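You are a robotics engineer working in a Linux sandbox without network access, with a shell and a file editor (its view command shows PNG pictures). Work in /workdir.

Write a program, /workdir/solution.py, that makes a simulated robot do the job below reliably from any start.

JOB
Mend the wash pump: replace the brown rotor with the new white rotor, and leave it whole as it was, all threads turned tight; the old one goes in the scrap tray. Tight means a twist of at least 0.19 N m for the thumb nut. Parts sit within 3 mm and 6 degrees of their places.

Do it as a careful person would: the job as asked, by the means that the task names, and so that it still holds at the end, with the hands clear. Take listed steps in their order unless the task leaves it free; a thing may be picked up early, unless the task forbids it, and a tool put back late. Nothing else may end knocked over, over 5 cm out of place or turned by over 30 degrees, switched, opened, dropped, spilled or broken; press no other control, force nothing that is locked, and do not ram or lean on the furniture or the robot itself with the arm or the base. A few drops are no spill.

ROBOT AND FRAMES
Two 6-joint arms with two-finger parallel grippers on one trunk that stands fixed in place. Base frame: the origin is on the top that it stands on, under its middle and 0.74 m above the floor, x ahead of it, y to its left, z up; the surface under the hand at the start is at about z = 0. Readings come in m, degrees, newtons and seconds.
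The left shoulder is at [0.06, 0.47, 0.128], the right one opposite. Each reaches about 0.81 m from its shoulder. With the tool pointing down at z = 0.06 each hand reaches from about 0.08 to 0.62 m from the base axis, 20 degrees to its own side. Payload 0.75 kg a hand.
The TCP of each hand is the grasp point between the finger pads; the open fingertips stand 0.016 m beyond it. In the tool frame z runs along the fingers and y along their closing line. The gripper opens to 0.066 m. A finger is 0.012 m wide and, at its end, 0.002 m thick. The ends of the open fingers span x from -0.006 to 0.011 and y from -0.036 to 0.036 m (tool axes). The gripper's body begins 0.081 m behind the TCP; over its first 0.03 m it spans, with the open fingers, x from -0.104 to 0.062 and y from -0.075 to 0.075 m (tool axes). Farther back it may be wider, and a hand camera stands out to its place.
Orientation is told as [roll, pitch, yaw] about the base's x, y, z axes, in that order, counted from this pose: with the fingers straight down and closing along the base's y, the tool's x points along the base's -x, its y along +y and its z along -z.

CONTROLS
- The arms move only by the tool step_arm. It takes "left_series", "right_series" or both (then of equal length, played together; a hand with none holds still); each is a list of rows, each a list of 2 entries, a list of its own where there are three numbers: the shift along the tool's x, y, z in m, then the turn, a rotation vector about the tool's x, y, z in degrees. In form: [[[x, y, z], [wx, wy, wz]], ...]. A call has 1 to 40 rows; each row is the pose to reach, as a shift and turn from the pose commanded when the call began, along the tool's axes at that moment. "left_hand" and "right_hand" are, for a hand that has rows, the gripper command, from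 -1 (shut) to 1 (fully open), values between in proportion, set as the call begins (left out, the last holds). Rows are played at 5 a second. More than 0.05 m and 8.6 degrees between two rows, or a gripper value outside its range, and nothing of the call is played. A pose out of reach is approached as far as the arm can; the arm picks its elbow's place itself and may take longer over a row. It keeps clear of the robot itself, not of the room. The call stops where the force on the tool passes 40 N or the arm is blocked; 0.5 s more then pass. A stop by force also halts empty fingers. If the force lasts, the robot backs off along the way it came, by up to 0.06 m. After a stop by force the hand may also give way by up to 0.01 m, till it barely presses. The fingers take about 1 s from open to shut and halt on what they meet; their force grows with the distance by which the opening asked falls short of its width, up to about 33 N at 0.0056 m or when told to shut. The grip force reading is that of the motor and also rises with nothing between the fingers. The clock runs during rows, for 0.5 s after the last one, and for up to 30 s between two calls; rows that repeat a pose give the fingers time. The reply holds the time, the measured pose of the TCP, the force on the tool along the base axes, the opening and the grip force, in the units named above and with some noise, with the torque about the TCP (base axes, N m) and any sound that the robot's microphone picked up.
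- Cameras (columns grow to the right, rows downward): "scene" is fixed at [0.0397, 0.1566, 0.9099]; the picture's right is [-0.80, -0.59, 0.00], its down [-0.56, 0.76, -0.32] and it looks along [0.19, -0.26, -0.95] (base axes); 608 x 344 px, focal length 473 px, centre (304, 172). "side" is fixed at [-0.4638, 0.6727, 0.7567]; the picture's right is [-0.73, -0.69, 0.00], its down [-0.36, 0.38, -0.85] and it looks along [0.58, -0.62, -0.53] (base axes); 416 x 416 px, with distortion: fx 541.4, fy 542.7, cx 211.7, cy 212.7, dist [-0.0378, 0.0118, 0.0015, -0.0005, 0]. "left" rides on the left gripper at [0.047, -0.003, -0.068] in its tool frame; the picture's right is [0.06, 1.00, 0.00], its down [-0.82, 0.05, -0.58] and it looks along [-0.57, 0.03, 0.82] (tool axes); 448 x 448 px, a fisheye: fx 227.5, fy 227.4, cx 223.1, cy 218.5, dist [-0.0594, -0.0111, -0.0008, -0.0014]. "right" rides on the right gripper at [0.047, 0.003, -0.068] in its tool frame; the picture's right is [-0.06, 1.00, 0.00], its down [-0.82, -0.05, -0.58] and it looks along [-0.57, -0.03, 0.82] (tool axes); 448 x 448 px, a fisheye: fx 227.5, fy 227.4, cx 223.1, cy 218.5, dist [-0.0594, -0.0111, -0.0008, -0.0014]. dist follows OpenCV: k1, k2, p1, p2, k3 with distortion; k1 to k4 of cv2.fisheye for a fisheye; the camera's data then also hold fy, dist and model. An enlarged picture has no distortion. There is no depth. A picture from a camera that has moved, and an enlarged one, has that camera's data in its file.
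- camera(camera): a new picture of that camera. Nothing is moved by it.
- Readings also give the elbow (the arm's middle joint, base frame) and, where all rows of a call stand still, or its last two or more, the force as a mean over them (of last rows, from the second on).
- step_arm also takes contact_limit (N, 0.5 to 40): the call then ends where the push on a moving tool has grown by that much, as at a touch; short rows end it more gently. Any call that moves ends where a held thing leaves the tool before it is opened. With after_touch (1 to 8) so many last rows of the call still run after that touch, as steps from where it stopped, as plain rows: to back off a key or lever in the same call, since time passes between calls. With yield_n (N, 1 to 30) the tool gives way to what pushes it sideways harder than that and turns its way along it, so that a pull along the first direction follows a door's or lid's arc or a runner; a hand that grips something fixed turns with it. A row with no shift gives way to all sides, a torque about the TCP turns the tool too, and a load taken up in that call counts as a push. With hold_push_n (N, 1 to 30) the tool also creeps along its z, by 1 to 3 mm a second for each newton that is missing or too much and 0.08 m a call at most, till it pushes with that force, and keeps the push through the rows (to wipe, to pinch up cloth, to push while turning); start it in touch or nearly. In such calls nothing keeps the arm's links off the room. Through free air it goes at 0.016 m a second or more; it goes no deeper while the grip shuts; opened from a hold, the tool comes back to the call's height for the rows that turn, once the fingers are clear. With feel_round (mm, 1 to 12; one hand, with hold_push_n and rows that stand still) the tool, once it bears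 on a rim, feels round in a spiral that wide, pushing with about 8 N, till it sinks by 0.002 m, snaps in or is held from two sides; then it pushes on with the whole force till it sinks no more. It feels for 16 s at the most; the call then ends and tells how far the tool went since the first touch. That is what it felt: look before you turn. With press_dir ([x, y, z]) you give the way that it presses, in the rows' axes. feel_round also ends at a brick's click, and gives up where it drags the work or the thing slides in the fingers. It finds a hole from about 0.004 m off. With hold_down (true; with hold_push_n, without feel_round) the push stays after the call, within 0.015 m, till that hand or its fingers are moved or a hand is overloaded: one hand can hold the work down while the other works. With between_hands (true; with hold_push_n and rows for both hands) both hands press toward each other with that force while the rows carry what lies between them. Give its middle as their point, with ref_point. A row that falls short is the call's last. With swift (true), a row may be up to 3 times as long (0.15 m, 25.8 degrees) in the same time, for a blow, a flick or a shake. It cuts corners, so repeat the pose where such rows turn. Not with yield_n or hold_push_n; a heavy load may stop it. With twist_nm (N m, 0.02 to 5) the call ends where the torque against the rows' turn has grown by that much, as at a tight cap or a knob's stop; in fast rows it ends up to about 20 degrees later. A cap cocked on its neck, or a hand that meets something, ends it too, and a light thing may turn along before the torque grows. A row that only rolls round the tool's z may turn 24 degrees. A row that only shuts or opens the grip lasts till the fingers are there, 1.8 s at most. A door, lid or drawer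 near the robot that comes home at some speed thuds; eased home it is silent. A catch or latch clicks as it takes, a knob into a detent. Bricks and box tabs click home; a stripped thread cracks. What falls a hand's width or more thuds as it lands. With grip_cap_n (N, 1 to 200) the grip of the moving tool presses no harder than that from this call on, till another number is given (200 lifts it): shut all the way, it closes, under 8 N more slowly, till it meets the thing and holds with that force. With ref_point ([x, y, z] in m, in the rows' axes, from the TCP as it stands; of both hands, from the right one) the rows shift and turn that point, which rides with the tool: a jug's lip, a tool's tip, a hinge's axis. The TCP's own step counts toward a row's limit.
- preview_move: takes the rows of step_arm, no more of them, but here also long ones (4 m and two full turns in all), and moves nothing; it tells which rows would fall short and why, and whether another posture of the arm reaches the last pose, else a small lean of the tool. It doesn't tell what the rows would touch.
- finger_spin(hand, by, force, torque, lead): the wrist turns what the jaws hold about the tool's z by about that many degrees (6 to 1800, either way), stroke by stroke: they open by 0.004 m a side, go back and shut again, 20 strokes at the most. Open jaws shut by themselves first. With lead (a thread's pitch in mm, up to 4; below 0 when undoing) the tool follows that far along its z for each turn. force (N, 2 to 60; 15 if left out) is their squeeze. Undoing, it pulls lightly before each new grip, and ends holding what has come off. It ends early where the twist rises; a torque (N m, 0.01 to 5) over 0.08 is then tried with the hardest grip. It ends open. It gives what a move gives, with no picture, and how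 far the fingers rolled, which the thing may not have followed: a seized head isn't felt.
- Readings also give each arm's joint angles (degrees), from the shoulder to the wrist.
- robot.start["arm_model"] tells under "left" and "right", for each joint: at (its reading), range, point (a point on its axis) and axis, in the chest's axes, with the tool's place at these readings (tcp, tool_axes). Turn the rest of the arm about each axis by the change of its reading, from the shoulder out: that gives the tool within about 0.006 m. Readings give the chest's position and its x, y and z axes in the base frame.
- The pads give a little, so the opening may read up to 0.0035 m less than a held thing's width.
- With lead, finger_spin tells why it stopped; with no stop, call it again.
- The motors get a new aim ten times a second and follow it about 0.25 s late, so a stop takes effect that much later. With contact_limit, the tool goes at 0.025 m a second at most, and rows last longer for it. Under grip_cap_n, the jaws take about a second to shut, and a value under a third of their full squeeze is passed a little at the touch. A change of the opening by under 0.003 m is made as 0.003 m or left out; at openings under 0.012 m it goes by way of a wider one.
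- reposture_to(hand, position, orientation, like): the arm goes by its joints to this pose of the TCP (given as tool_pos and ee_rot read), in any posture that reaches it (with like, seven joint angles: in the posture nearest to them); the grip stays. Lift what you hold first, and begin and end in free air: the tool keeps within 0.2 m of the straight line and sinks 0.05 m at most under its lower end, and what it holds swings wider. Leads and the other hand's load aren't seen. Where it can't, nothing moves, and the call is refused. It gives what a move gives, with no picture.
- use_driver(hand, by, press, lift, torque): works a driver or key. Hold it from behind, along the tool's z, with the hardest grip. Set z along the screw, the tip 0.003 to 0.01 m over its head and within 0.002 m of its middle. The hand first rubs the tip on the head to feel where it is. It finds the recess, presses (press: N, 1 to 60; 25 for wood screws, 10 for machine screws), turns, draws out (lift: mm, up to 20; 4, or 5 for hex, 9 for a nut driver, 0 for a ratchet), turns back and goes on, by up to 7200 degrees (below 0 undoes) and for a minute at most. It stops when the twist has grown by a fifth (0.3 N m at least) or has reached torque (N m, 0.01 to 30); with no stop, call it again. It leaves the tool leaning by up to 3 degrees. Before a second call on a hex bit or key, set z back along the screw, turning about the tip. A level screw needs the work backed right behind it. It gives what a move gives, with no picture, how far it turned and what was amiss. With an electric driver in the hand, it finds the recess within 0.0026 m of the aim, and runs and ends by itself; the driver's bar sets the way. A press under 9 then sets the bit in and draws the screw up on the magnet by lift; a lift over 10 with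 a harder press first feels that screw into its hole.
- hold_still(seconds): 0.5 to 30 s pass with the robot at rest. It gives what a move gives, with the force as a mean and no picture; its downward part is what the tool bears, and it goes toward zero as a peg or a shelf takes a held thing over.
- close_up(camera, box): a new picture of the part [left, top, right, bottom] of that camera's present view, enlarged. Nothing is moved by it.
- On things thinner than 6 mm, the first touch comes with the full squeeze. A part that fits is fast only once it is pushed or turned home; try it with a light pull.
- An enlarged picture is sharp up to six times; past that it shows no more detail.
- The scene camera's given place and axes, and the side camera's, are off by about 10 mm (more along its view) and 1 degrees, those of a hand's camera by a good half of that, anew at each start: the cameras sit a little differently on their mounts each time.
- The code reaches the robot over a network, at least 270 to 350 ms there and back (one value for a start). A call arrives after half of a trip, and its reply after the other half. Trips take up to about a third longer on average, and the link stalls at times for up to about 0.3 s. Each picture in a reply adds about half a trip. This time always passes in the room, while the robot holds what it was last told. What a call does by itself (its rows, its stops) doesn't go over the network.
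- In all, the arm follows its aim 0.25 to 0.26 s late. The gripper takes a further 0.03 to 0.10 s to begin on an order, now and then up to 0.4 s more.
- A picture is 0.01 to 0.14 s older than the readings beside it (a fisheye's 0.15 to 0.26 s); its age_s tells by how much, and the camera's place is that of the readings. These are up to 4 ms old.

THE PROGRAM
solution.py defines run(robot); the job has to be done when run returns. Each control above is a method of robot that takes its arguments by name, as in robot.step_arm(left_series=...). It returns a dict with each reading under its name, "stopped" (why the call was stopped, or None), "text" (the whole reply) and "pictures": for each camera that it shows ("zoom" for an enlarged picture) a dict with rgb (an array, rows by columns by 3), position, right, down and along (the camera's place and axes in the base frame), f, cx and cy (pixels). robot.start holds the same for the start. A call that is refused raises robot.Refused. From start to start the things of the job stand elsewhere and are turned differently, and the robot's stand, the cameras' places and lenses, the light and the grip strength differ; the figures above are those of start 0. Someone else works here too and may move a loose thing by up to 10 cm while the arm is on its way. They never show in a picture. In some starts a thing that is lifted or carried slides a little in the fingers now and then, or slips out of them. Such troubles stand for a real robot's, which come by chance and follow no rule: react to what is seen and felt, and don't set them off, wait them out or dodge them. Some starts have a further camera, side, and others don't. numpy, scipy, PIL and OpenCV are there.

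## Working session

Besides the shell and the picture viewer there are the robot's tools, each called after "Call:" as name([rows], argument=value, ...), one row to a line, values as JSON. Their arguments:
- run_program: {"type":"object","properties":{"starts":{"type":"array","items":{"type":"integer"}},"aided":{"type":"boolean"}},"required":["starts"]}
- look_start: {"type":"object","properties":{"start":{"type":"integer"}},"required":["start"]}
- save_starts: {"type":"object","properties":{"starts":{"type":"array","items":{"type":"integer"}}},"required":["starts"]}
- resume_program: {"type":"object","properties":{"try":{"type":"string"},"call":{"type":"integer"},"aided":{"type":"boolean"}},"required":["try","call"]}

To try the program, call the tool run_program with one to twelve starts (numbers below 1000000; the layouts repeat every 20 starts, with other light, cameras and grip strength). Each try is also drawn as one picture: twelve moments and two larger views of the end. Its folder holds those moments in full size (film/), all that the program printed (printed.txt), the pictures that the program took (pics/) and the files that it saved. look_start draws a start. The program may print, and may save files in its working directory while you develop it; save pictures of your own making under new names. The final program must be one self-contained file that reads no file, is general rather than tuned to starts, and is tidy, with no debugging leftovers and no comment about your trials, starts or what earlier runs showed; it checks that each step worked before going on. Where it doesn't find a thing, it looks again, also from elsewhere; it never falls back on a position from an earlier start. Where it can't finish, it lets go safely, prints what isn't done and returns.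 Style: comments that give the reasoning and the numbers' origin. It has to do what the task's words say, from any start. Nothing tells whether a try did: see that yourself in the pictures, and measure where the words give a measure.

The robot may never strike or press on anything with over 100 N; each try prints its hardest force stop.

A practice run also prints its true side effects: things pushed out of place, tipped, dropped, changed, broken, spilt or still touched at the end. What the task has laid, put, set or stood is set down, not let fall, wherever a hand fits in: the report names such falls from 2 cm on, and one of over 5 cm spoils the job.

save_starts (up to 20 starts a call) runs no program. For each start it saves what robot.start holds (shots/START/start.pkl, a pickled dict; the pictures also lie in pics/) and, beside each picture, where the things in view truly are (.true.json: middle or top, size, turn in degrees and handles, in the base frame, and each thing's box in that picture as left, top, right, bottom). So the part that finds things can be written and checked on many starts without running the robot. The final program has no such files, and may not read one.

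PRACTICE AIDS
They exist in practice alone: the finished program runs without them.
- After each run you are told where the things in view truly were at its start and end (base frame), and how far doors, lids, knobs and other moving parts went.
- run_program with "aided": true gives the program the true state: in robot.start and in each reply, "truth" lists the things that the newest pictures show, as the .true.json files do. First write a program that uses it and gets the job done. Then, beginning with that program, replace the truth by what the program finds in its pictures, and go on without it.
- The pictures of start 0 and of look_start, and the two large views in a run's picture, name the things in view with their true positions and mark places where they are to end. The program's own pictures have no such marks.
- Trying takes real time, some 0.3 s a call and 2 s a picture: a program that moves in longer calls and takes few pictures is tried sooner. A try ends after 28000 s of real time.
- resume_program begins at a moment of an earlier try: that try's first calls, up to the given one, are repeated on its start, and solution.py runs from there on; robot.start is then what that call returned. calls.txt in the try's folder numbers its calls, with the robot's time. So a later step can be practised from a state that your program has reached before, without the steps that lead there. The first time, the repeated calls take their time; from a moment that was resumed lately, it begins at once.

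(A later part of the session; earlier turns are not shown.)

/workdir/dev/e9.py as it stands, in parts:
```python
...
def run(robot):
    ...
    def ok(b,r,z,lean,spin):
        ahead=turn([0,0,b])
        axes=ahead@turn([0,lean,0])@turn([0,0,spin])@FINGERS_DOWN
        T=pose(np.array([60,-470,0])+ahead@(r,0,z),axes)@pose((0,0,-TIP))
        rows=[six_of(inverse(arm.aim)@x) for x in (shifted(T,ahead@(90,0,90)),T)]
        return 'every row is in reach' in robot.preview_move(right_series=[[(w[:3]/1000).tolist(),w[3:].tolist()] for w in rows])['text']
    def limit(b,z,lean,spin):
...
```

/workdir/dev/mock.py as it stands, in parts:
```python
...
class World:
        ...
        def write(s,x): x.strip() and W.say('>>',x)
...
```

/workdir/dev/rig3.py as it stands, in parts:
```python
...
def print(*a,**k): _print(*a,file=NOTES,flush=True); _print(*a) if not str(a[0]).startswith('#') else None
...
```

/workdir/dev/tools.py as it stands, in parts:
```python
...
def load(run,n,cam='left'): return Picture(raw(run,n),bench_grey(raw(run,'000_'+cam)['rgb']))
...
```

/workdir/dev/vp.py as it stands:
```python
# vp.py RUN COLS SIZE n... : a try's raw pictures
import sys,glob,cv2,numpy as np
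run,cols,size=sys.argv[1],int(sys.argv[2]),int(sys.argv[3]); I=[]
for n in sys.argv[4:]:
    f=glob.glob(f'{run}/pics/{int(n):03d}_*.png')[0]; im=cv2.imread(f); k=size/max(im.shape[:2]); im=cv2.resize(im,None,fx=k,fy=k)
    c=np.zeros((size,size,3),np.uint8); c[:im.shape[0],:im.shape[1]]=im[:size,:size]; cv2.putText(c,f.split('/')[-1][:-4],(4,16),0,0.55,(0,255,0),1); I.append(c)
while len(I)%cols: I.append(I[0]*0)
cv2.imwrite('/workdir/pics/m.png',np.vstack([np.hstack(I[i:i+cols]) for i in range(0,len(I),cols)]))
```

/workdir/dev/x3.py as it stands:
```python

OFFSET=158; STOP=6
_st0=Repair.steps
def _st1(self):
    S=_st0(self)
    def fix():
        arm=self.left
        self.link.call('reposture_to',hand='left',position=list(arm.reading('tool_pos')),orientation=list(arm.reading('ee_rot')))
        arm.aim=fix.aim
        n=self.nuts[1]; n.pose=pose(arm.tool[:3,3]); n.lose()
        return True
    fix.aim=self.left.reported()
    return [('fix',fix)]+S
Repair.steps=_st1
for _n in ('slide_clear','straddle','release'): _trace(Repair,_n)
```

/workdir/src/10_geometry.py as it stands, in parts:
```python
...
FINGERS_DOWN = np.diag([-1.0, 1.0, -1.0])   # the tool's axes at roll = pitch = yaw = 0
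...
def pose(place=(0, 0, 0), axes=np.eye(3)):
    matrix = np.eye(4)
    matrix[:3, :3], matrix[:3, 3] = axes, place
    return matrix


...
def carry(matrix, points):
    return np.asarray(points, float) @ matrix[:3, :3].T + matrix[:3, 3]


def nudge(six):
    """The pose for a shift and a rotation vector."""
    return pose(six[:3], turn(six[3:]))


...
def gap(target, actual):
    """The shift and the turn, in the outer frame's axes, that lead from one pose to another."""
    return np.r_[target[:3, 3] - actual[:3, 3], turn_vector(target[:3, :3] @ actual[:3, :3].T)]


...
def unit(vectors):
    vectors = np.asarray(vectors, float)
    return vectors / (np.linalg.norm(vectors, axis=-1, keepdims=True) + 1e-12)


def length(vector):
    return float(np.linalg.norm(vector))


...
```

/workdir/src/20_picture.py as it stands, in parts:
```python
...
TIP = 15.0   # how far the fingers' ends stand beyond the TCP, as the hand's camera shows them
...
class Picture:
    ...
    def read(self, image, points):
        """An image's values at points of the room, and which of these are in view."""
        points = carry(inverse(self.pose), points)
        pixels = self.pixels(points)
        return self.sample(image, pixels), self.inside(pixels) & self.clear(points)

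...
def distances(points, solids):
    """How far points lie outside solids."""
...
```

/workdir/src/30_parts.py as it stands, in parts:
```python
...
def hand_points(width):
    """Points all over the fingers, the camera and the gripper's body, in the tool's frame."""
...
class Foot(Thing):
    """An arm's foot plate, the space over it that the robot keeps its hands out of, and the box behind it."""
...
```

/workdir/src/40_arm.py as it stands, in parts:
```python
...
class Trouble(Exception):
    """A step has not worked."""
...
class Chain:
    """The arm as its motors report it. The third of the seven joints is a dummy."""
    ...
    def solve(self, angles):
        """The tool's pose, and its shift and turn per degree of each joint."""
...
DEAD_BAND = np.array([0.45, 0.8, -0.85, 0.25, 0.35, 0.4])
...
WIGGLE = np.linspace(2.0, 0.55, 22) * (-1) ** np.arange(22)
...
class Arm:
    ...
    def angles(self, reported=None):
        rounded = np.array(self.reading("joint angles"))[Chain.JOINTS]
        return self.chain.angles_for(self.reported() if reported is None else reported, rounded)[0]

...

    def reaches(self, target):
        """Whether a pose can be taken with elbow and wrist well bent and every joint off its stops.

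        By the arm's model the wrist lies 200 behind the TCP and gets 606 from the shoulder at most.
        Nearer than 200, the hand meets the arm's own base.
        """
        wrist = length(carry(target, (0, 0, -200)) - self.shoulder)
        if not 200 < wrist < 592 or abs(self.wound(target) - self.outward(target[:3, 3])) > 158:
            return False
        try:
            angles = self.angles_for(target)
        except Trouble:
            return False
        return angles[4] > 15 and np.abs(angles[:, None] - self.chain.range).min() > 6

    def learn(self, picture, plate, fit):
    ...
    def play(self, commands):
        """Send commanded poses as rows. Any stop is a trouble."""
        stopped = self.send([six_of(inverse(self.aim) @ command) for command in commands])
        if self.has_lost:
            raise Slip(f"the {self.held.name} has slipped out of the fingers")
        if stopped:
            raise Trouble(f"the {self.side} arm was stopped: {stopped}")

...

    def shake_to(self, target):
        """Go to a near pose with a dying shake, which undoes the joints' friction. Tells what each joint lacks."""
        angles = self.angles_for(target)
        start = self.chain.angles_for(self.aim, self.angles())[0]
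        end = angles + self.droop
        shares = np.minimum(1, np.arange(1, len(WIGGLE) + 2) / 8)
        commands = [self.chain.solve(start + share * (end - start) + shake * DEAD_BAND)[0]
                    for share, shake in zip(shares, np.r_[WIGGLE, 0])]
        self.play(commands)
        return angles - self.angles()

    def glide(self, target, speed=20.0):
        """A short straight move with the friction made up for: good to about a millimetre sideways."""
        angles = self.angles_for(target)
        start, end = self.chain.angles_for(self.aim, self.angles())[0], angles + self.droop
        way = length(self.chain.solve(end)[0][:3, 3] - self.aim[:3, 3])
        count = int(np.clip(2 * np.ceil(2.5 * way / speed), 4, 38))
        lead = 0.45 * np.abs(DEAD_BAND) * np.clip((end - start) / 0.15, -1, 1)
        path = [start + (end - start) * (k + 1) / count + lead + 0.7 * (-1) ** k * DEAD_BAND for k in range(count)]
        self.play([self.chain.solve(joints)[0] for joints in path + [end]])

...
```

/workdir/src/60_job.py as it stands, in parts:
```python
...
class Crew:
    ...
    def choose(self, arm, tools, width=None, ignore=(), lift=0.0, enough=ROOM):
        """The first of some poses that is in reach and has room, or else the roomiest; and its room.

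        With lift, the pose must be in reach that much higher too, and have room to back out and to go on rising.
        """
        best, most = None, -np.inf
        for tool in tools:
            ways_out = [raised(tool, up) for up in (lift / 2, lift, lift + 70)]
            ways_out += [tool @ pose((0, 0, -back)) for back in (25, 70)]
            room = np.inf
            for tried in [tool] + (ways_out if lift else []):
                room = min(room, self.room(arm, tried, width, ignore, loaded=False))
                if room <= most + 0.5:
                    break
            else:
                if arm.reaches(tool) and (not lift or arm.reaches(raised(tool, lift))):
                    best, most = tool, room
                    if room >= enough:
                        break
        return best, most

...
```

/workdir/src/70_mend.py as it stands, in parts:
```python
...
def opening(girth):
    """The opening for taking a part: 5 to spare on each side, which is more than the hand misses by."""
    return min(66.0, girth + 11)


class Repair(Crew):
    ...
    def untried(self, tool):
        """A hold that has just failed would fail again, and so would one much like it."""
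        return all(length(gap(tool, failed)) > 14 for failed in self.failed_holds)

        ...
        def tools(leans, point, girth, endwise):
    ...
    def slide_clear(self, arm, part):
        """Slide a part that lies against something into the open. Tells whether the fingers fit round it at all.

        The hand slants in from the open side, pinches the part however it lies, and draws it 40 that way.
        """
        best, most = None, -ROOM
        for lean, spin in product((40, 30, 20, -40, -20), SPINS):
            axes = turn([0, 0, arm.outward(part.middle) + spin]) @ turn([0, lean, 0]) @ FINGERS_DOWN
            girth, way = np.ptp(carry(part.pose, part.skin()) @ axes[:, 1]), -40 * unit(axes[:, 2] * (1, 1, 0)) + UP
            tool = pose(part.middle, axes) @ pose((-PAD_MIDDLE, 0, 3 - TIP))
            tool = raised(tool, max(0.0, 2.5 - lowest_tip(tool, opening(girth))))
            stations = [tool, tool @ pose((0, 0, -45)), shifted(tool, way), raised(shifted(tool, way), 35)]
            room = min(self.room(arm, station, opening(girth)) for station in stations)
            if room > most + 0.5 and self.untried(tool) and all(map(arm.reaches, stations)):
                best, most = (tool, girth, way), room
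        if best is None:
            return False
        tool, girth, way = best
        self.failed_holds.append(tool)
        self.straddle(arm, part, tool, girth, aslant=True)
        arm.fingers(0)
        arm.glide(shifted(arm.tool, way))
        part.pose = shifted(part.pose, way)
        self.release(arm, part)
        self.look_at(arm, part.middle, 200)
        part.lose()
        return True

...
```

```bash
cd /workdir && cat dev/x2.py; cat dev/xb.sh; cat runs/029_start0/printed.txt | cut -c1-200 | head -70; grep -n "def hand_points" -B12 -A22 src/30_parts.py
```

```text
import pickle,re
def run(robot):
    link=Link(robot); arm=Arm(link,'left'); other=Arm(link,'right'); OUT=[]
    for a in (arm,other): a.move(pointing_down((300,a.shoulder[1],260)))
    for z in (15,60,120,190,260,330):
        for start in ((200,110,0),(40,230,0),(-130,190,0),(230,0,0)):
            for dyaw,lean in ((0,0),(90,0),(-90,0),(150,0),(0,35)):
                start=np.array(start,float); way=-unit(start); yaw=arm.outward(start)+dyaw
                axes=turn([0,0,yaw])@FINGERS_DOWN
                if lean: axes=turn(np.cross(-UP,way)*lean)@axes
                T=[arm.between(arm.aim,pose(start+z*UP,axes),s) for s in (.33,.66)]+[pose(start+z*UP+5*k*way,axes) for k in range(38)]
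                rows=[six_of(inverse(arm.aim)@t) for t in T]
                try: r=robot.preview_move(left_series=[[(x[:3]/1000).tolist(),x[3:].tolist()] for x in rows])['text']
                except robot.Refused as e: r='REF '+str(e)
                OUT.append((z,start,dyaw,lean,T,r))
    print(OUT[0][-1]); print(OUT[70][-1])
    pickle.dump((OUT,robot.start),open('body.pkl','wb'))
cd /workdir; cat src/10_geometry.py src/20_picture.py src/30_parts.py src/40_arm.py dev/rig2.py $1 > solution.py
width 66.10000000000001
66 spin 0 lean 25 [(12, 107.5)]
66 spin 0 lean 45 [(12, 101.5)]
66 spin 90 lean 25 [(12, 143.5)]
66 spin 90 lean 45 [(12, 137.5)]
width 25.2
25 spin 0 lean 25 [(6, 112.0), (12, 115.0), (20, 116.5), (40, 121.0)]
25 spin 0 lean 45 [(6, 104.5), (12, 109.0), (20, 115.0), (40, 121.0)]
25 spin 90 lean 25 [(6, 125.5), (12, 125.5), (20, 125.5), (40, 127.0)]
25 spin 90 lean 45 [(6, 118.0), (12, 119.5), (20, 124.0), (40, 124.0)]
bearing [(0, 100.0), (10, 103.0), (20, 106.0), (30, 106.0), (40, 106.0), (50, 104.5), (60, 100.0), (70, 97.0), (80, 95.5), (90, 100.0)]
24-    for z in np.arange(TIP + 0.5, -45, -2.0):
25-        back = TIP - z
26-        x, y, _ = (eye + (points - eye) * ((z - eye[2]) / np.maximum(points[:, 2:] - eye[2], 1e-3))).T
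27-        covered |= ((points[:, 2] > z) & (x > -3 - 0.36 * back) & (x < 9.3 + 0.2 * back)
28-                    & (np.abs(y) > width / 2 - 0.8 + 0.1 * back) & (np.abs(y) < width / 2 + 3.2 + 0.45 * back))
29-    return covered
30-
31-
32-def lowest_tip(tool, width):
33-    return carry(tool, hand_points(width)[:18])[:, 2].min()
34-
35-
36:def hand_points(width):
37-    """Points all over the fingers, the camera and the gripper's body, in the tool's frame."""
38-    points = []
39-    for back in np.arange(0, 96, 6):
40-        inner, outer = width / 2 + 0.1 * back, min(width / 2 + 2.5 + 0.43 * back, 75)
41-        points += [(x, side * y, TIP - back) for side in (-1, 1) for y in (inner, (inner + outer) / 2, outer)
42-                   for x in np.linspace(-2 - 0.36 * back, 8.3 + 0.2 * back, 3)]
43-    points += [(x, y, z) for x in (32, 47, 64) for y in (-15, 0, 15) for z in (-60, -72)]
44-    points += [(x, y, -81) for x in np.linspace(-104, 62, 15) for y in np.linspace(-75, 75, 13)]
45-    points += [(x, y, z) for x in np.linspace(-104, 70, 6) for y in np.linspace(-75, 75, 6) for z in (-111, -150)]
46-    return np.array(points)
47-
48-
49-class Thing:
50-    """Something with known edges and a known bulk, and the pose at which it was last seen."""
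51-
52-    solids = []
53-    rough = 0.1      # how far its true edges stray from the outline
54-    lost_at = None   # while its pose is unknown: where it was last
55-
56-    def __init__(self, name, pose=None):
57-        self.name, self.pose = name, pose
58-
```

```bash
cd /workdir && python - <<'E'
import pickle,glob
for f in sorted(glob.glob('runs/02[2-6]*/log.pkl')+glob.glob('runs/030*/log.pkl')):
    try: L=pickle.load(open(f,'rb'))
    except Exception as e: print(f,e); continue
    o=[(i,[l for l in r['text'].split('\n') if 'out of reach' in l][0][50:150]) for i,(n,k,r) in enumerate(L) if 'out of reach' in r.get('text','')]
    print(f,len(L),o[:4],flush=True)
E
```

```text
runs/022_start80/log.pkl 578 []
runs/022_start84/log.pkl 552 []
runs/022_start86/log.pkl 744 []
runs/022_start88/log.pkl 883 []
runs/022_start90/log.pkl 672 []
runs/022_start91/log.pkl 727 []
runs/022_start93/log.pkl 575 []
runs/022_start94/log.pkl 715 []
runs/022_start96/log.pkl 757 []
runs/022_start97/log.pkl 613 []
runs/022_start98/log.pkl 598 []
runs/022_start99/log.pkl 582 []
runs/023_start201/log.pkl 797 [(227, "arm can: row 13 (row 13: the arm would meet the robot's body; short by 0.013 m and 0.0 degrees)")]
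runs/023_start203/log.pkl 550 []
runs/023_start206/log.pkl 708 []
runs/023_start208/log.pkl 752 []
runs/023_start209/log.pkl 638 []
runs/023_start210/log.pkl 234 []
runs/023_start211/log.pkl 244 []
runs/023_start214/log.pkl 577 []
runs/023_start215/log.pkl 476 []
runs/023_start217/log.pkl 625 []
runs/023_start218/log.pkl 346 []
runs/023_start219/log.pkl 660 []
runs/030_start105/log.pkl 536 []
```

```bash
cd /workdir && grep -n -E "^#(21[5-9]|22[0-9]|23[0-9]) " runs/023_start201/notes.txt | cut -c1-200; python - <<'E'
import pickle,numpy as np
L=pickle.load(open('runs/023_start201/log.pkl','rb'))
for i in range(224,231):
    n,k,r=L[i]; s='left' if 'left_series' in k else 'right'
    if 'right_tool_pos' in r: print(i,n,s,len(k.get(s+'_series',[])),r[s+'_tool_pos'],r[s+'_ee_rot'],r[s+'_width'])
E
cat > dev/t48.py <<'E'
exec(open('/workdir/dev/tools.py').read())
import io,zlib,base64,glob
for run in ['030_start105','023_start201','023_start203','023_start206','023_start208']:
    S,F=pickle.load(open(f'/workdir/runs/{run}/snaps.pkl','rb'))
    class U(pickle.Unpickler):
        def persistent_load(s,i): return None if i in('link','none') else globals()[i]
    for i,c,t in S[4::3]:
        try: d=U(io.BytesIO(zlib.decompress(base64.b64decode(t)))).load()
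        except Exception as e: print(run,e); break
        print(run,i,d['left'].droop.round(1),d['right'].droop.round(1), d['right'].errors[:11].round(1))
E
OMP_NUM_THREADS=1 python dev/t48.py
```

```text
51:#220 identify housing [ 148.39 -202.22   36.46] | t65 y-168 z28 0.44/0.32 c0.62/0.59 -270 | t65 y-9 z33 0.43/0.43 c0.61/0.71 -160 | t131 y151 z53 0.45/0.43 c0.49/0.60 -208 | t115 y-167 z45 0.45/0.3
52:#222 t=656 identify left housing 
53:#225 t=665 identify right housing 
54:#230 t=675 identify right housing 
55:#236 identify housing [ 169.94 -205.3    49.65] | t93 y-5 z51 0.42/0.35 c0.82/0.45 -261 | t87 y175 z48 0.41/0.40 c0.78/0.46 -245 | t101 y-153 z66 0.44/0.30 c0.45/0.51 -279
56:#239 t=757 identify left housing 
225 step_arm left 14 [0.3021, 0.4643, 0.2445] [-4.9, -1.3, -0.8] 0.0659
226 step_arm right 20 [-0.0014, -0.4377, 0.2364] [4.4, -6.8, 149.8] 0.0659
227 step_arm right 14 [-0.11, -0.4245, 0.1164] [-3.9, -10.8, -156.1] 0.0659
030_start105 4 [0. 0. 0. 0. 0. 0.] [0. 0. 0. 0. 0. 0.] [ -0.3   0.2  -0.1   0.8  -2.5   0.6  -0.    0.1 -13.8  32.6  -0.1]
030_start105 7 [-0.1 -0.2 -0.1  0.3 -0.1  0.1] [0. 0. 0. 0. 0. 0.] [ -0.3   0.2  -0.1   0.8  -2.5   0.6  -0.    0.1 -13.8  32.6  -0.1]
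030_start105 10 [-0.1 -0.1 -0.2  0.3  0.3 -0.4] [-0.1 -1.1  0.6  0.4 -0.6  0.1] [ -0.4   0.2  -0.    0.9  -2.5   0.5  -0.    0.1 -14.6  33.1  -0.1]
030_start105 13 [-0.  -0.1 -0.2  0.2  0.1 -0.1] [-0.1 -1.1  0.6  0.4 -0.6  0.1] [ -0.4   0.2  -0.    0.9  -2.5   0.5  -0.    0.1 -14.6  33.1  -0.1]
023_start201 4 [0. 0. 0. 0. 0. 0.] [0. 0. 0. 0. 0. 0.] [ -1.5   0.1  -0.1   2.3   2.5   0.3   0.    0.   -4.1 -22.8  -0.1]
023_start201 7 [-0.1 -0.3 -0.1  0.1  0.2 -0.1] [0. 0. 0. 0. 0. 0.] [ -1.5   0.1  -0.1   2.3   2.5   0.3   0.    0.   -4.1 -22.8  -0.1]
023_start201 10 [ 0.1 -0.6  0.   0.4 -0.2 -0. ] [ 0.1 -1.  -0.8 -0.3 -0.1 -0. ] [ -1.5   0.1  -0.1   2.3   2.5   0.3   0.    0.   -4.1 -22.7  -0.2]
023_start201 13 [ 0.  -0.1 -0.1 -0.   0.1 -0.3] [ 0.1 -1.  -0.8 -0.3 -0.1 -0. ] [ -1.5   0.1  -0.1   2.3   2.5   0.3   0.    0.   -4.1 -22.7  -0.2]
023_start203 4 [0. 0. 0. 0. 0. 0.] [0. 0. 0. 0. 0. 0.] [0. 0. 0. 0. 0. 0. 0. 0. 0. 0. 0.]
023_start203 7 [ 0.  -0.3 -0.   0.2  0.   0.1] [0. 0. 0. 0. 0. 0.] [0. 0. 0. 0. 0. 0. 0. 0. 0. 0. 0.]
023_start203 10 [-0.1 -0.6 -0.1  0.7 -0.1 -0.4] [-0.1 -0.2  0.1  0.  -0.2 -0.1] [-1.3 -0.1 -0.1  4.3 -1.3  1.4 -0.   0.   4.8 14.7  0.2]
023_start203 13 [ 0.1 -0.2 -0.1  0.1  0.1 -0.5] [-0.1 -0.2  0.1  0.  -0.2 -0.1] [-1.3 -0.1 -0.1  4.3 -1.3  1.4 -0.   0.   4.8 14.7  0.2]
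023_start206 4 [0. 0. 0. 0. 0. 0.] [0. 0. 0. 0. 0. 0.] [ 0.8 -0.1  0.3 -1.6  0.3 -5.1 -0.  -0.1 -8.4 12.9 -0. ]
023_start206 7 [ 0.1  0.1 -0.3  0.   0.4  0.3] [ 0.  -0.   0.2 -0.3 -0.1  0.2] [ 0.8 -0.1  0.3 -1.6  0.3 -5.1 -0.  -0.1 -8.4 12.9 -0. ]
023_start206 10 [ 0.  -0.  -0.   0.4  0.1 -0.2] [-0.  -0.9  0.4  0.4 -0.3 -0.2] [ 0.7 -0.   0.3 -1.6  0.3 -5.1  0.  -0.1 -8.9 12.9 -0.1]
023_start206 13 [-0.1 -0.1 -0.1  0.1  0.1 -0.4] [-0.  -0.9  0.4  0.4 -0.3 -0.2] [ 0.7 -0.   0.3 -1.6  0.3 -5.1  0.  -0.1 -8.9 12.9 -0.1]
023_start208 4 [0. 0. 0. 0. 0. 0.] [0. 0. 0. 0. 0. 0.] [0. 0. 0. 0. 0. 0. 0. 0. 0. 0. 0.]
023_start208 7 [ 0.  -0.2 -0.4 -0.2 -0.1  0.2] [0. 0. 0. 0. 0. 0.] [0. 0. 0. 0. 0. 0. 0. 0. 0. 0. 0.]
023_start208 10 [-0.2 -0.4 -0.3  0.4 -0.  -0.3] [ 0.  -0.2 -0.3  0.5  0.3 -0.5] [  0.5   0.1   0.4  -1.9   0.    2.7   0.1  -0.1  -4.2 -31.7  -0.1]
023_start208 13 [ 0.1 -0.1 -0.2 -0.   0.1 -0.3] [ 0.  -0.2 -0.3  0.5  0.3 -0.5] [  0.5   0.1   0.4  -1.9   0.    2.7   0.1  -0.1  -4.2 -31.7  -0.1]
```

```bash
cd /workdir && ls runs/031_start105/pics | grep png | tail -8; python dev/vp.py runs/031_start105 3 420 244 246 249 251 252 257; ls runs/027_start105 runs/027_start105/film
```

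```text
241_zoom.png
243_right.png
245_right.png
246_zoom.png
249_zoom.png
251_zoom.png
252_right.png
257_zoom.png
runs/027_start105:
calls.txt
film
film.png
pics
printed.txt
solution.py

runs/027_start105/film:
00_0s.png
01_36s.png
02_87s.png
03_134s.png
04_200s.png
05_326s.png
06_455s.png
07_655s.png
08_775s.png
09_865s.png
10_1026s.png
11_1199s.pngTraceback (most recent call last):
  File "/workdir/dev/vp.py", line 5, in <module>
    f=glob.glob(f'{run}/pics/{int(n):03d}_*.png')[0]; im=cv2.imread(f); k=size/max(im.shape[:2]); im=cv2.resize(im,None,fx=k,fy=k)
      ~~~~~~~~~~~~~~~~~~~~~~~~~~~~~~~~~~~~~~~~~~~^^^
IndexError: list index out of range
```

View /workdir/pics/m.png

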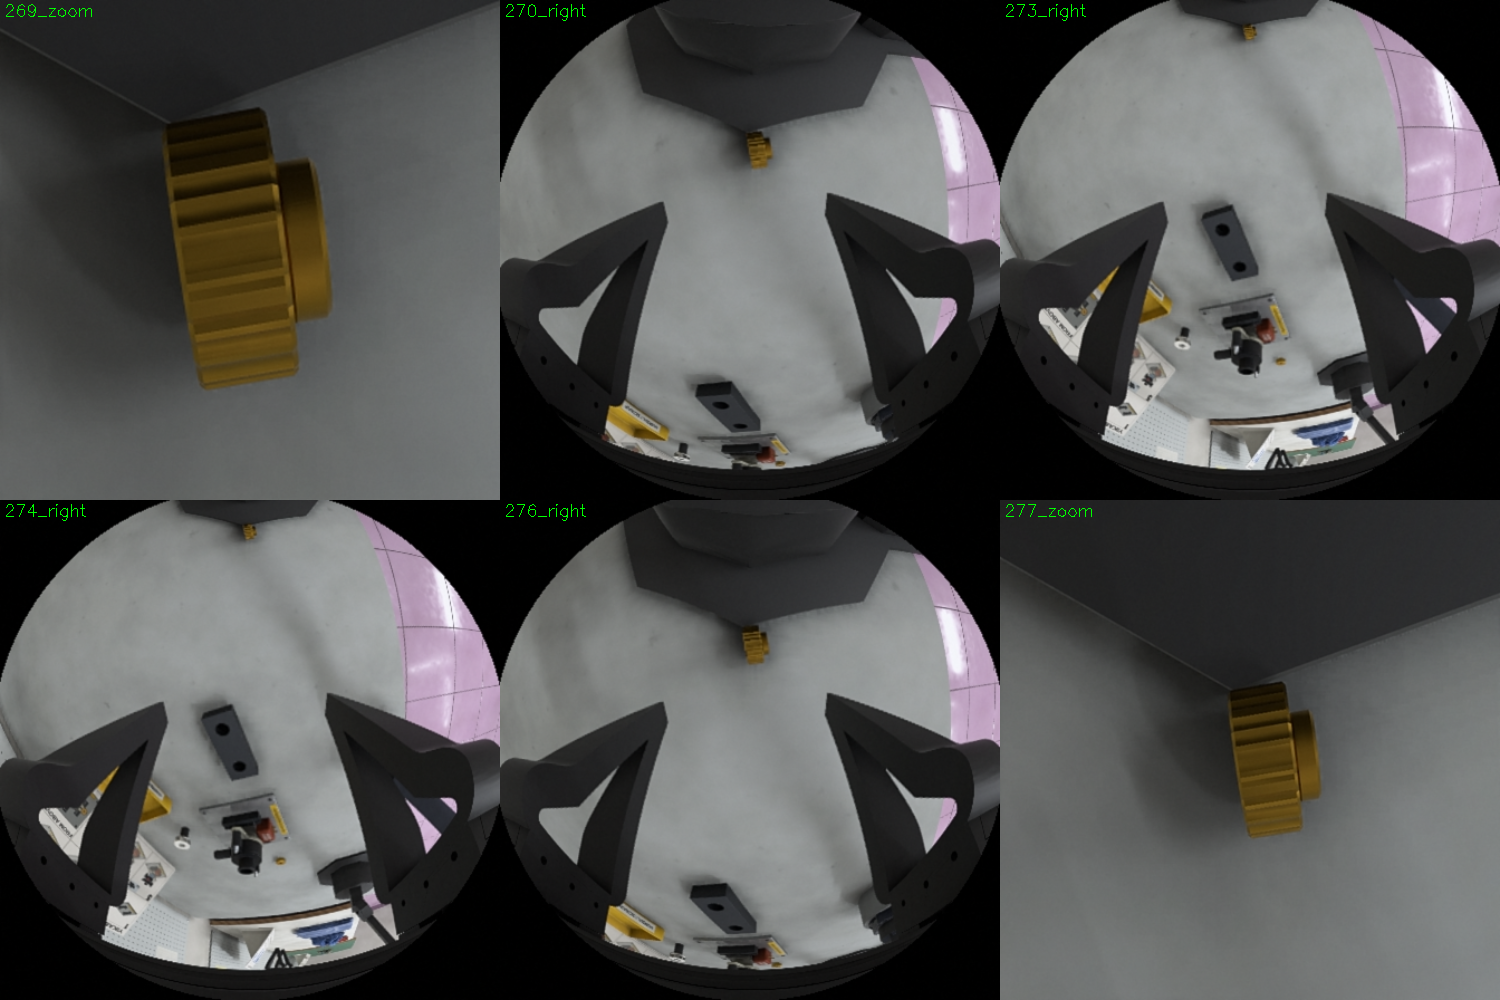

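```bash
cd /workdir && python dev/vp.py runs/031_start105 3 420 245 246 249 251 252 257
```

```text
(no output)
```

View /workdir/pics/m.png

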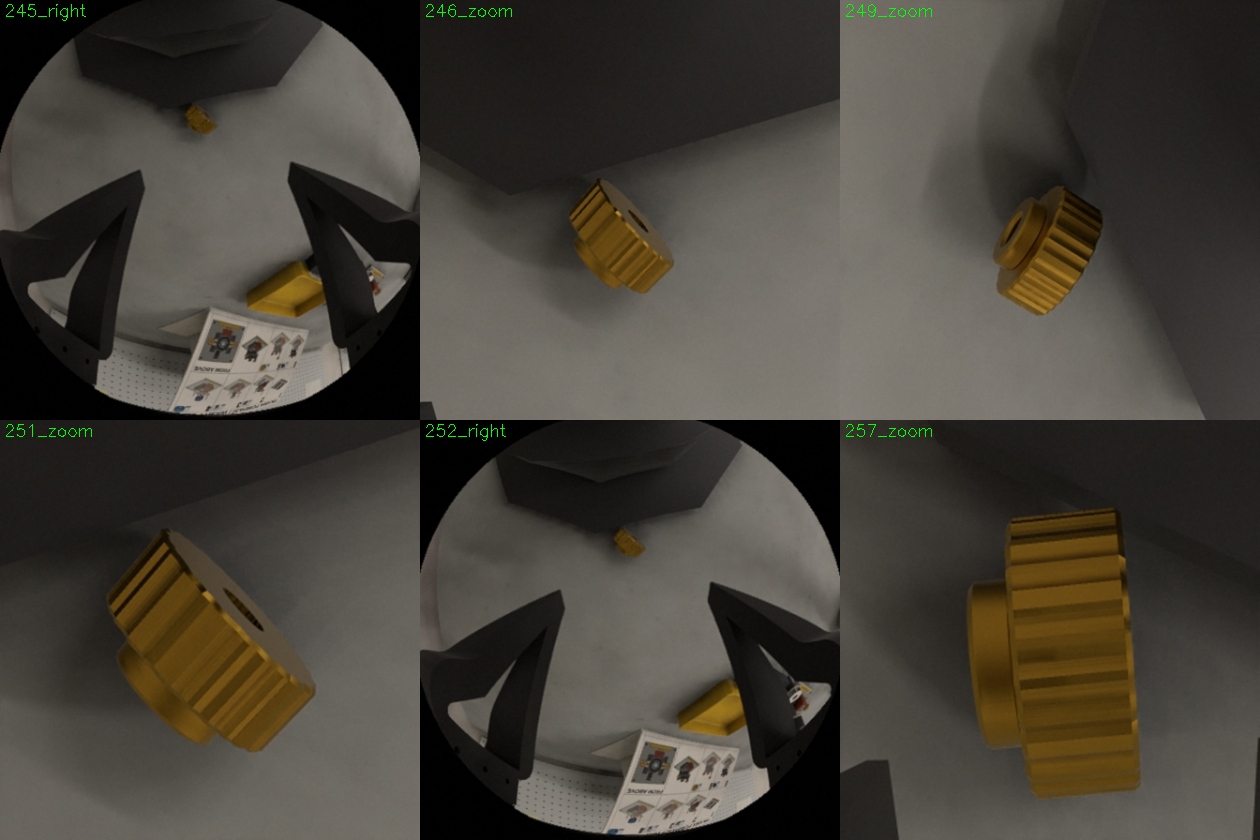

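```bash
cd /workdir && cat > dev/t49.py <<'E'
exec(open('/workdir/dev/tools.py').read())
L=pickle.load(open('/workdir/runs/031_start105/log.pkl','rb'))
ch=Chain(L[0][2],'right')
def rep(r): return pose(1000*np.array(r['right_tool_pos']),Rotation.from_euler("xyz",r['right_ee_rot'],degrees=True).as_matrix()@FINGERS_DOWN)
def lee(T,w): 
    P=carry(T,hand_points(w))-ch.points[1]*(1,1,0); d=distances(P,Foot.solids); return round(d.min(),1),P[d.argmin()].round()
for i in range(53,69):
    n,k,r=L[i]
    if n!='step_arm': continue
    j=i-1
    while 'right_tool_pos' not in L[j][2]: j-=1
    T=rep(L[j][2]); rows=[T@nudge(np.r_[1000*np.array(a),b]) for a,b in k['right_series']]
    print(i,lee(T,25),[lee(x,25)[0] for x in rows[:6]],[l[58:120] for l in r['text'].split('\n') if 'out of reach' in l])
a=np.array(L[57][2]['right_joint angles'])[Chain.JOINTS]
T0=ch.solve(a)[0]; T1=ch.solve(a+DEAD_BAND)[0]; print(carry(T1,(0,0,TIP))-carry(T0,(0,0,TIP)),unit((T0[:3,3]-ch.points[1])*(1,1,0)))
E
OMP_NUM_THREADS=1 python dev/t49.py; grep -n "def step_arm" -A60 dev/mock.py | head -120
```

```text
53 (np.float64(23.1), array([92., 72., 93.])) [np.float64(23.5), np.float64(24.2), np.float64(25.3), np.float64(26.2), np.float64(27.3), np.float64(28.4)] []
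54 (np.float64(9.6), array([94., 79., 52.])) [np.float64(16.0), np.float64(3.6), np.float64(15.5), np.float64(4.1), np.float64(15.1), np.float64(4.5)] []
55 (np.float64(8.2), array([92., 78., 51.])) [np.float64(14.5), np.float64(2.0), np.float64(13.8), np.float64(2.3), np.float64(13.2), np.float64(2.5)] [" row 2 (row 2: the arm would meet the robot's body; short by 0"]
57 (np.float64(6.2), array([92., 75., 51.])) [np.float64(5.0), np.float64(-0.5), np.float64(2.5), np.float64(-3.1), np.float64(-0.1), np.float64(-5.8)] [" row 2 (row 2: the arm would meet the robot's body; short by 0"]
58 (np.float64(6.5), array([93., 75., 48.])) [np.float64(-0.6), np.float64(-7.5), np.float64(-7.5)] [" row 1 (row 1: the arm would meet the robot's body; short by 0"]
59 (np.float64(6.4), array([93., 75., 48.])) [np.float64(11.1), np.float64(-2.7), np.float64(7.5), np.float64(-5.7), np.float64(3.6), np.float64(-8.9)] [" row 2 (row 2: the arm would meet the robot's body; short by 0"]
60 (np.float64(5.5), array([93., 74., 43.])) [np.float64(9.2), np.float64(-5.7), np.float64(3.3), np.float64(-11.2), np.float64(-3.0), np.float64(-17.2)] [" row 2 (row 2: the arm would meet the robot's body; short by 0"]
61 (np.float64(7.1), array([94., 75., 38.])) [np.float64(10.7), np.float64(-5.0), np.float64(4.2), np.float64(-10.8), np.float64(-2.4), np.float64(-16.8)] [" row 2 (row 2: the arm would meet the robot's body; short by 0"]
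62 (np.float64(6.2), array([93., 75., 34.])) [np.float64(9.9), np.float64(-5.9), np.float64(3.6), np.float64(-11.5), np.float64(-2.8), np.float64(-17.3)] [" row 2 (row 2: the arm would meet the robot's body; short by 0"]
63 (np.float64(5.5), array([93., 74., 30.])) [np.float64(9.4), np.float64(-6.6), np.float64(3.3), np.float64(-12.0), np.float64(-2.8), np.float64(-17.4)] [" row 2 (row 2: the arm would meet the robot's body; short by 0"]
64 (np.float64(5.4), array([93., 74., 28.])) [np.float64(9.4), np.float64(-6.9), np.float64(3.2), np.float64(-12.2), np.float64(-2.9), np.float64(-17.6)] [" row 2 (row 2: the arm would meet the robot's body; short by 0"]
65 (np.float64(4.9), array([92., 73., 26.])) [np.float64(9.1), np.float64(-7.4), np.float64(3.0), np.float64(-12.6), np.float64(-2.9), np.float64(-17.7)] [" row 2 (row 2: the arm would meet the robot's body; short by 0"]
66 (np.float64(4.9), array([92., 73., 25.])) [np.float64(4.9), np.float64(4.9), np.float64(4.9), np.float64(4.9), np.float64(4.9), np.float64(4.9)] []
67 (np.float64(4.5), array([92., 73., 25.])) [np.float64(4.5), np.float64(4.5), np.float64(4.5), np.float64(4.5), np.float64(4.5), np.float64(4.5)] []
68 (np.float64(3.7), array([92., 72., 25.])) [np.float64(9.7), np.float64(4.8), np.float64(9.7), np.float64(4.6), np.float64(9.2), np.float64(3.9)] []
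[0.59 4.08 0.41] [ 0.79  0.61 -0.  ]
75:    def step_arm(s,**k):
76-        s.calls+=1; side='left' if 'left_series' in k else 'right'; a=s.arms[side]; rows=k[side+'_series']; text=''
77-        assert 1<=len(rows)<=40
78-        where=[f.name for f in traceback.extract_stack() if f.filename.endswith(('60_job.py','70_mend.py')) and f.name not in('run','persist','move_part','put')]
79-        if side+'_hand' in k:
80-            w=33*(k[side+'_hand']+1)
81-            if w==0 and not a.held:
82-                w0=a.width; a.width=0
83-                ys=np.arange(-33,33.1,0.25); pads=np.array([(3,y,z) for z in (TIP-2,TIP-6,TIP-10) for y in ys]); best=0
84-                for p in s.parts.values():
85-                    if p.name in('diffuser ring','brown rotor','white rotor') and p.pose[2,3]>30 and any(q is not p and not isinstance(q,Nut) and q.radius!=17 and q.name<'z' and q.pose[2,3]>50 and length((q.pose-p.pose)[:2,3])<3 and (q.name=='housing' or p.radius==17) for q in s.parts.values()): continue
86-                    inside=(distances(carry(inverse(p.pose)@a.tool,pads),p.solids)<0)&(np.abs(pads[:,1])<w0/2+1)
87-                    if inside.sum()>best: best=inside.sum(); got=p; span=np.ptp(pads[inside,1])
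88-                if best>10 and isinstance(got,Nut) and abs(got.pose[:3,2]@a.tool[:3,1])>0.8:
89-                    ax=got.pose[:3,2]; c=got.middle; R=swing(ax,a.tool[:3,1]*np.sign(ax@a.tool[:3,1]))@got.pose[:3,:3]; got.pose=pose(c-7*R[:,2],R); span=14
90-                if best>10: p=got; a.held=p; p.grip=inverse(a.tool)@p.pose; a.width=span-0.8; a.z0=a.tool[2,3]; a.slip=s.rng.random()<s.p and s.drops<3
91-            elif w>0:
92-                a.width=w; p=a.held; a.held=None
93-                if p is not None and p.pose[2,3]<28 or p is not None and tilt_of(p.pose)>10:
94-                    t=tilt_of(p.pose); low=carry(p.pose,p.skin())[:,2].min(); n=min(p.rests,key=lambda r:abs(r-t)+(0 if r else -20 if isinstance(p,Nut) else 15))
95-                    if low>12: s.say('LET FALL',p.name,low)
96-                    yaw=yaw_of(p.pose) if t<10 else np.degrees(np.arctan2(p.pose[0,2],-p.pose[1,2]))
97-                    if isinstance(p,Housing): yaw=None
98-                    s.rest(p,p.middle[:2],n,yaw); s.say('set',p.name,p.middle.round(),round(t),'->',round(tilt_of(p.pose)))
99-                elif p is not None and not s.stud(p): p.pose[2,3]=max(p.pose[2,3],p.seat)
100-        t0=a.tool; last=np.eye(4)
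101-        for i,(sh,ro) in enumerate(rows):
102-            n=nudge(np.r_[1000*np.array(sh),ro]); d=six_of(inverse(last)@n); last=n; s.clock+=0.2
103-            if length(d[:3])>50 or length(d[3:])>(24 if length(d[3:5])<1e-6 else 8.6): raise s.Refused(f'row {d}')
104-            q,miss=a.chain.angles_for(t0@n,a.q)
105-            if miss>0.5: text='out of reach'; s.hits['reach '+'>'.join(where)]=miss
106-            old=a.tool; a.q=q; a.tool=a.chain.solve(q)[0]; p=a.held
107-            if p is not None and s.stud(p) and where[-1] in('stroke','tighten'):
108-                z=p.pose[2,3]-d[5]/360; a.twist=0.1+max(0,90-z)*360*0.012; p.pose[2,3]=min(z,96); p.grip=inverse(a.tool)@p.pose
109-                if z<90-0.03 and 'twist_nm' in k: return s.reply('twist')
110-            elif p is not None:
111-                p.pose=a.tool@p.grip
112-                if a.slip and a.tool[2,3]>a.z0+20: a.held=None; a.width=0; s.fall(p); return s.reply('held thing left the tool')
113-            if length(d)>4 or i==len(rows)-1:
114-                for t in s.bench.things:
115-                    if t is p or t not in(s.mast,s.trueleaf) and a.tool[2,3]>190: continue
116-                    load=carry(p.grip,p.skin()) if p is not None and where[-1] in('travel',) else None
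117-                    r=Bench.room(NS(heights=s.bench.heights,known=lambda ig:[t]),a,a.tool,a.width,(),load)
118-                    if r<-4.5: key='hit bench ' if r==Bench.room(NS(heights=s.bench.heights,known=lambda ig:[]),a,a.tool,a.width,(),load) else f'hit {t.name} '; key=key+'>'.join(where); s.hits[key]=min(r,s.hits.get(key,0))
119-        return s.reply(None,text)
120-    def truemap(s):
121-        m=np.zeros(GRID.shape[:2],bool)
122-        l=carry(inverse(s.tray.pose),GRID); m|=(np.abs(l[...,0])<78)&(np.abs(l[...,1])<58)
123-        for t in s.bench.things:
124-            near=np.linalg.norm(GRID-t.pose[:3,3]*(1,1,0),axis=-1)<t.span+60
125-            for z in(4,12,25): m[near]|=distances(carry(inverse(t.pose),GRID[near]+z*UP),t.solids)<1
126-        return m
127-def _picture(self,points=None): W.calls+=1; return NS(pose=self.tool@self.mount())
128-Arm.picture=_picture
129-def _sight(self,arm,thing,slack,reach=25,depths=(0,)):
130-    W.calls+=1; t=W.parts.get(thing.name)
131-    if t is None: return True
132-    if length(t.middle-thing.middle)>15 or t.pose[:3,2]@thing.pose[:3,2]<0.9: return False
133-    thing.pose=t.pose.copy(); return True
134-Crew.sight=_sight
135-def _see_plate(self,arm,guess=None): W.calls+=1; arm.learnt=True; return True
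```

```bash
cd /workdir && cp -r src dev/src_v28a && cat dev/ed.py && python - <<'E'
import re
def sub(f,a,b):
    s=open(f).read(); assert s.count(a)==1,(a,s.count(a)); open(f,'w').write(s.replace(a,b))
A='src/40_arm.py'
sub(A,'''    def reaches(self, target):
        """Whether a pose can be taken with elbow and wrist well bent and every joint off its stops.
''','''    def leeway(self, command, width):
        """How far the hand is from being stopped at the arm's foot; the robot judges that by the joints' command."""
        hand = carry(self.chain.solve(command)[0], hand_points(width))
        return distances(hand - self.chain.points[1] * (1, 1, 0), Foot.solids).min() - 3

    def reaches(self, target, width=0.0):
        """Whether a pose can be taken with elbow and wrist well bent and every joint off its stops.
''')
sub(A,'''        return angles[4] > 15 and np.abs(angles[:, None] - self.chain.range).min() > 6
''','''        off_stops = angles[4] > 15 and np.abs(angles[:, None] - self.chain.range).min() > 6
        return off_stops and self.leeway(angles + self.droop, width) > 0
''')
sub(A,'''    def shake_to(self, target):
''','''    def band(self, *commands):
        """The joints' dead band, as far as there is leeway for a shake: twice the band is 6.5 at the fingertips."""
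        return DEAD_BAND * np.clip(min(self.leeway(command, self.width) for command in commands) / 6.5, 0, 1)

    def shake_to(self, target):
''')
sub(A,'''        shares = np.minimum(1, np.arange(1, len(WIGGLE) + 2) / 8)
        commands = [self.chain.solve(start + share * (end - start) + shake * DEAD_BAND)[0]
                    for share, shake in zip(shares, np.r_[WIGGLE, 0])]
        self.play(commands)
        return angles - self.angles()
''','''        shares, band = np.minimum(1, np.arange(1, len(WIGGLE) + 2) / 8), self.band(start, end)
        commands = [self.chain.solve(start + share * (end - start) + shake * band)[0]
                    for share, shake in zip(shares, np.r_[WIGGLE, 0])]
        self.play(commands)
        if length(gap(commands[-1], self.aim)) > 0.1:
            raise Trouble(f"the robot has kept its {self.side} hand from a place")
        return angles - self.angles()
''')
sub(A,'''        count = int(np.clip(2 * np.ceil(2.5 * way / speed), 4, 38))
        lead = 0.45 * np.abs(DEAD_BAND) * np.clip((end - start) / 0.15, -1, 1)
        path = [start + (end - start) * (k + 1) / count + lead + 0.7 * (-1) ** k * DEAD_BAND for k in range(count)]
''','''        count, band = int(np.clip(2 * np.ceil(2.5 * way / speed), 4, 38)), self.band(start, end)
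        lead = 0.45 * np.abs(band) * np.clip((end - start) / 0.15, -1, 1)
        path = [start + (end - start) * (k + 1) / count + lead + 0.7 * (-1) ** k * band for k in range(count)]
''')
sub('src/60_job.py','''if arm.reaches(tool) and (not lift''','''if arm.reaches(tool, width or arm.width) and (not lift''')
sub('src/70_mend.py','''            if room > most + 0.5 and self.untried(tool) and all(map(arm.reaches, stations)):
''','''            if room > most + 0.5 and self.untried(tool) and all(arm.reaches(at, opening(girth)) for at in stations):
''')
E
awk 'length>120{print FILENAME": "FNR}' src/*.py; grep -n "def nudge" -A12 src/10_geometry.py; grep -n "def six_of" -A6 src/10_geometry.py; sh dev/b.sh dev/resume.py dev/x3.py
```

```text
def sub(f,a,b,n=1):
    f='/workdir/'+f; s=open(f).read(); assert s.count(a)>=1,(f,a); open(f,'w').write(s.replace(a,b) if n==0 else s.replace(a,b,n))
def between(f,a,b,new):
    f='/workdir/'+f; s=open(f).read(); i=s.index(a); j=s.index(b,i) if b else len(s); open(f,'w').write(s[:i]+new+s[j:])
51:def nudge(six):
52-    """The pose for a shift and a rotation vector."""
53-    return pose(six[:3], turn(six[3:]))
54-
55-
56-def six_of(matrix):
57-    return np.r_[matrix[:3, 3], turn_vector(matrix)]
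58-
59-
60-def gap(target, actual):
61-    """The shift and the turn, in the outer frame's axes, that lead from one pose to another."""
62-    return np.r_[target[:3, 3] - actual[:3, 3], turn_vector(target[:3, :3] @ actual[:3, :3].T)]
63-
56:def six_of(matrix):
57-    return np.r_[matrix[:3, 3], turn_vector(matrix)]
58-
59-
60-def gap(target, actual):
61-    """The shift and the turn, in the outer frame's axes, that lead from one pose to another."""
62-    return np.r_[target[:3, 3] - actual[:3, 3], turn_vector(target[:3, :3] @ actual[:3, :3].T)]
```

Call:
resume_program(try="027_start105", call=158)

```text
start 105: the program ran to its end; ended at 629 s after 77 calls; force stops 0; side effects: none; picture: runs/032_start105/film.png
truly, at the start (base frame, m): pump motor middle [0.256, 0.08, 0.055], turned -90.0 degrees; white rotor middle [0.209, -0.045, 0.023], turned -46.0 degrees; pump housing middle [0.286, 0.08, 0.086], turned -90.0 degrees; thumb nut middle [0.27, 0.132, 0.097], turned -90.0 degrees; thumb nut middle [0.27, 0.028, 0.097], turned -90.0 degrees; scrap top [0.31, -0.131, 0.004], turned -95.0 degrees; scrap tray middle [0.31, -0.131, 0.015], turned -95.0 degrees; leaflet middle [0.559, -0.042, 0.133], turned -100.0 degrees
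truly, at the end (base frame, m): pump motor middle [0.255, 0.08, 0.055], turned -90.0 degrees; white rotor middle [0.209, -0.045, 0.023], turned -46.0 degrees; pump housing middle [0.286, 0.08, 0.086], turned -90.0 degrees; thumb nut middle [0.255, 0.255, 0.007], turned 73.0 degrees; thumb nut middle [0.158, -0.402, 0.013], turned 75.0 degrees; scrap top [0.31, -0.131, 0.004], turned -95.0 degrees; scrap tray middle [0.31, -0.131, 0.015], turned -95.0 degrees
there is no room to take the second thumb nut; trying again
there is no room to take the second thumb nut; trying again
Stopped, since there is no room to take the second thumb nut. Not done: take off the second thumb nut.
real 192 cpu 63
```

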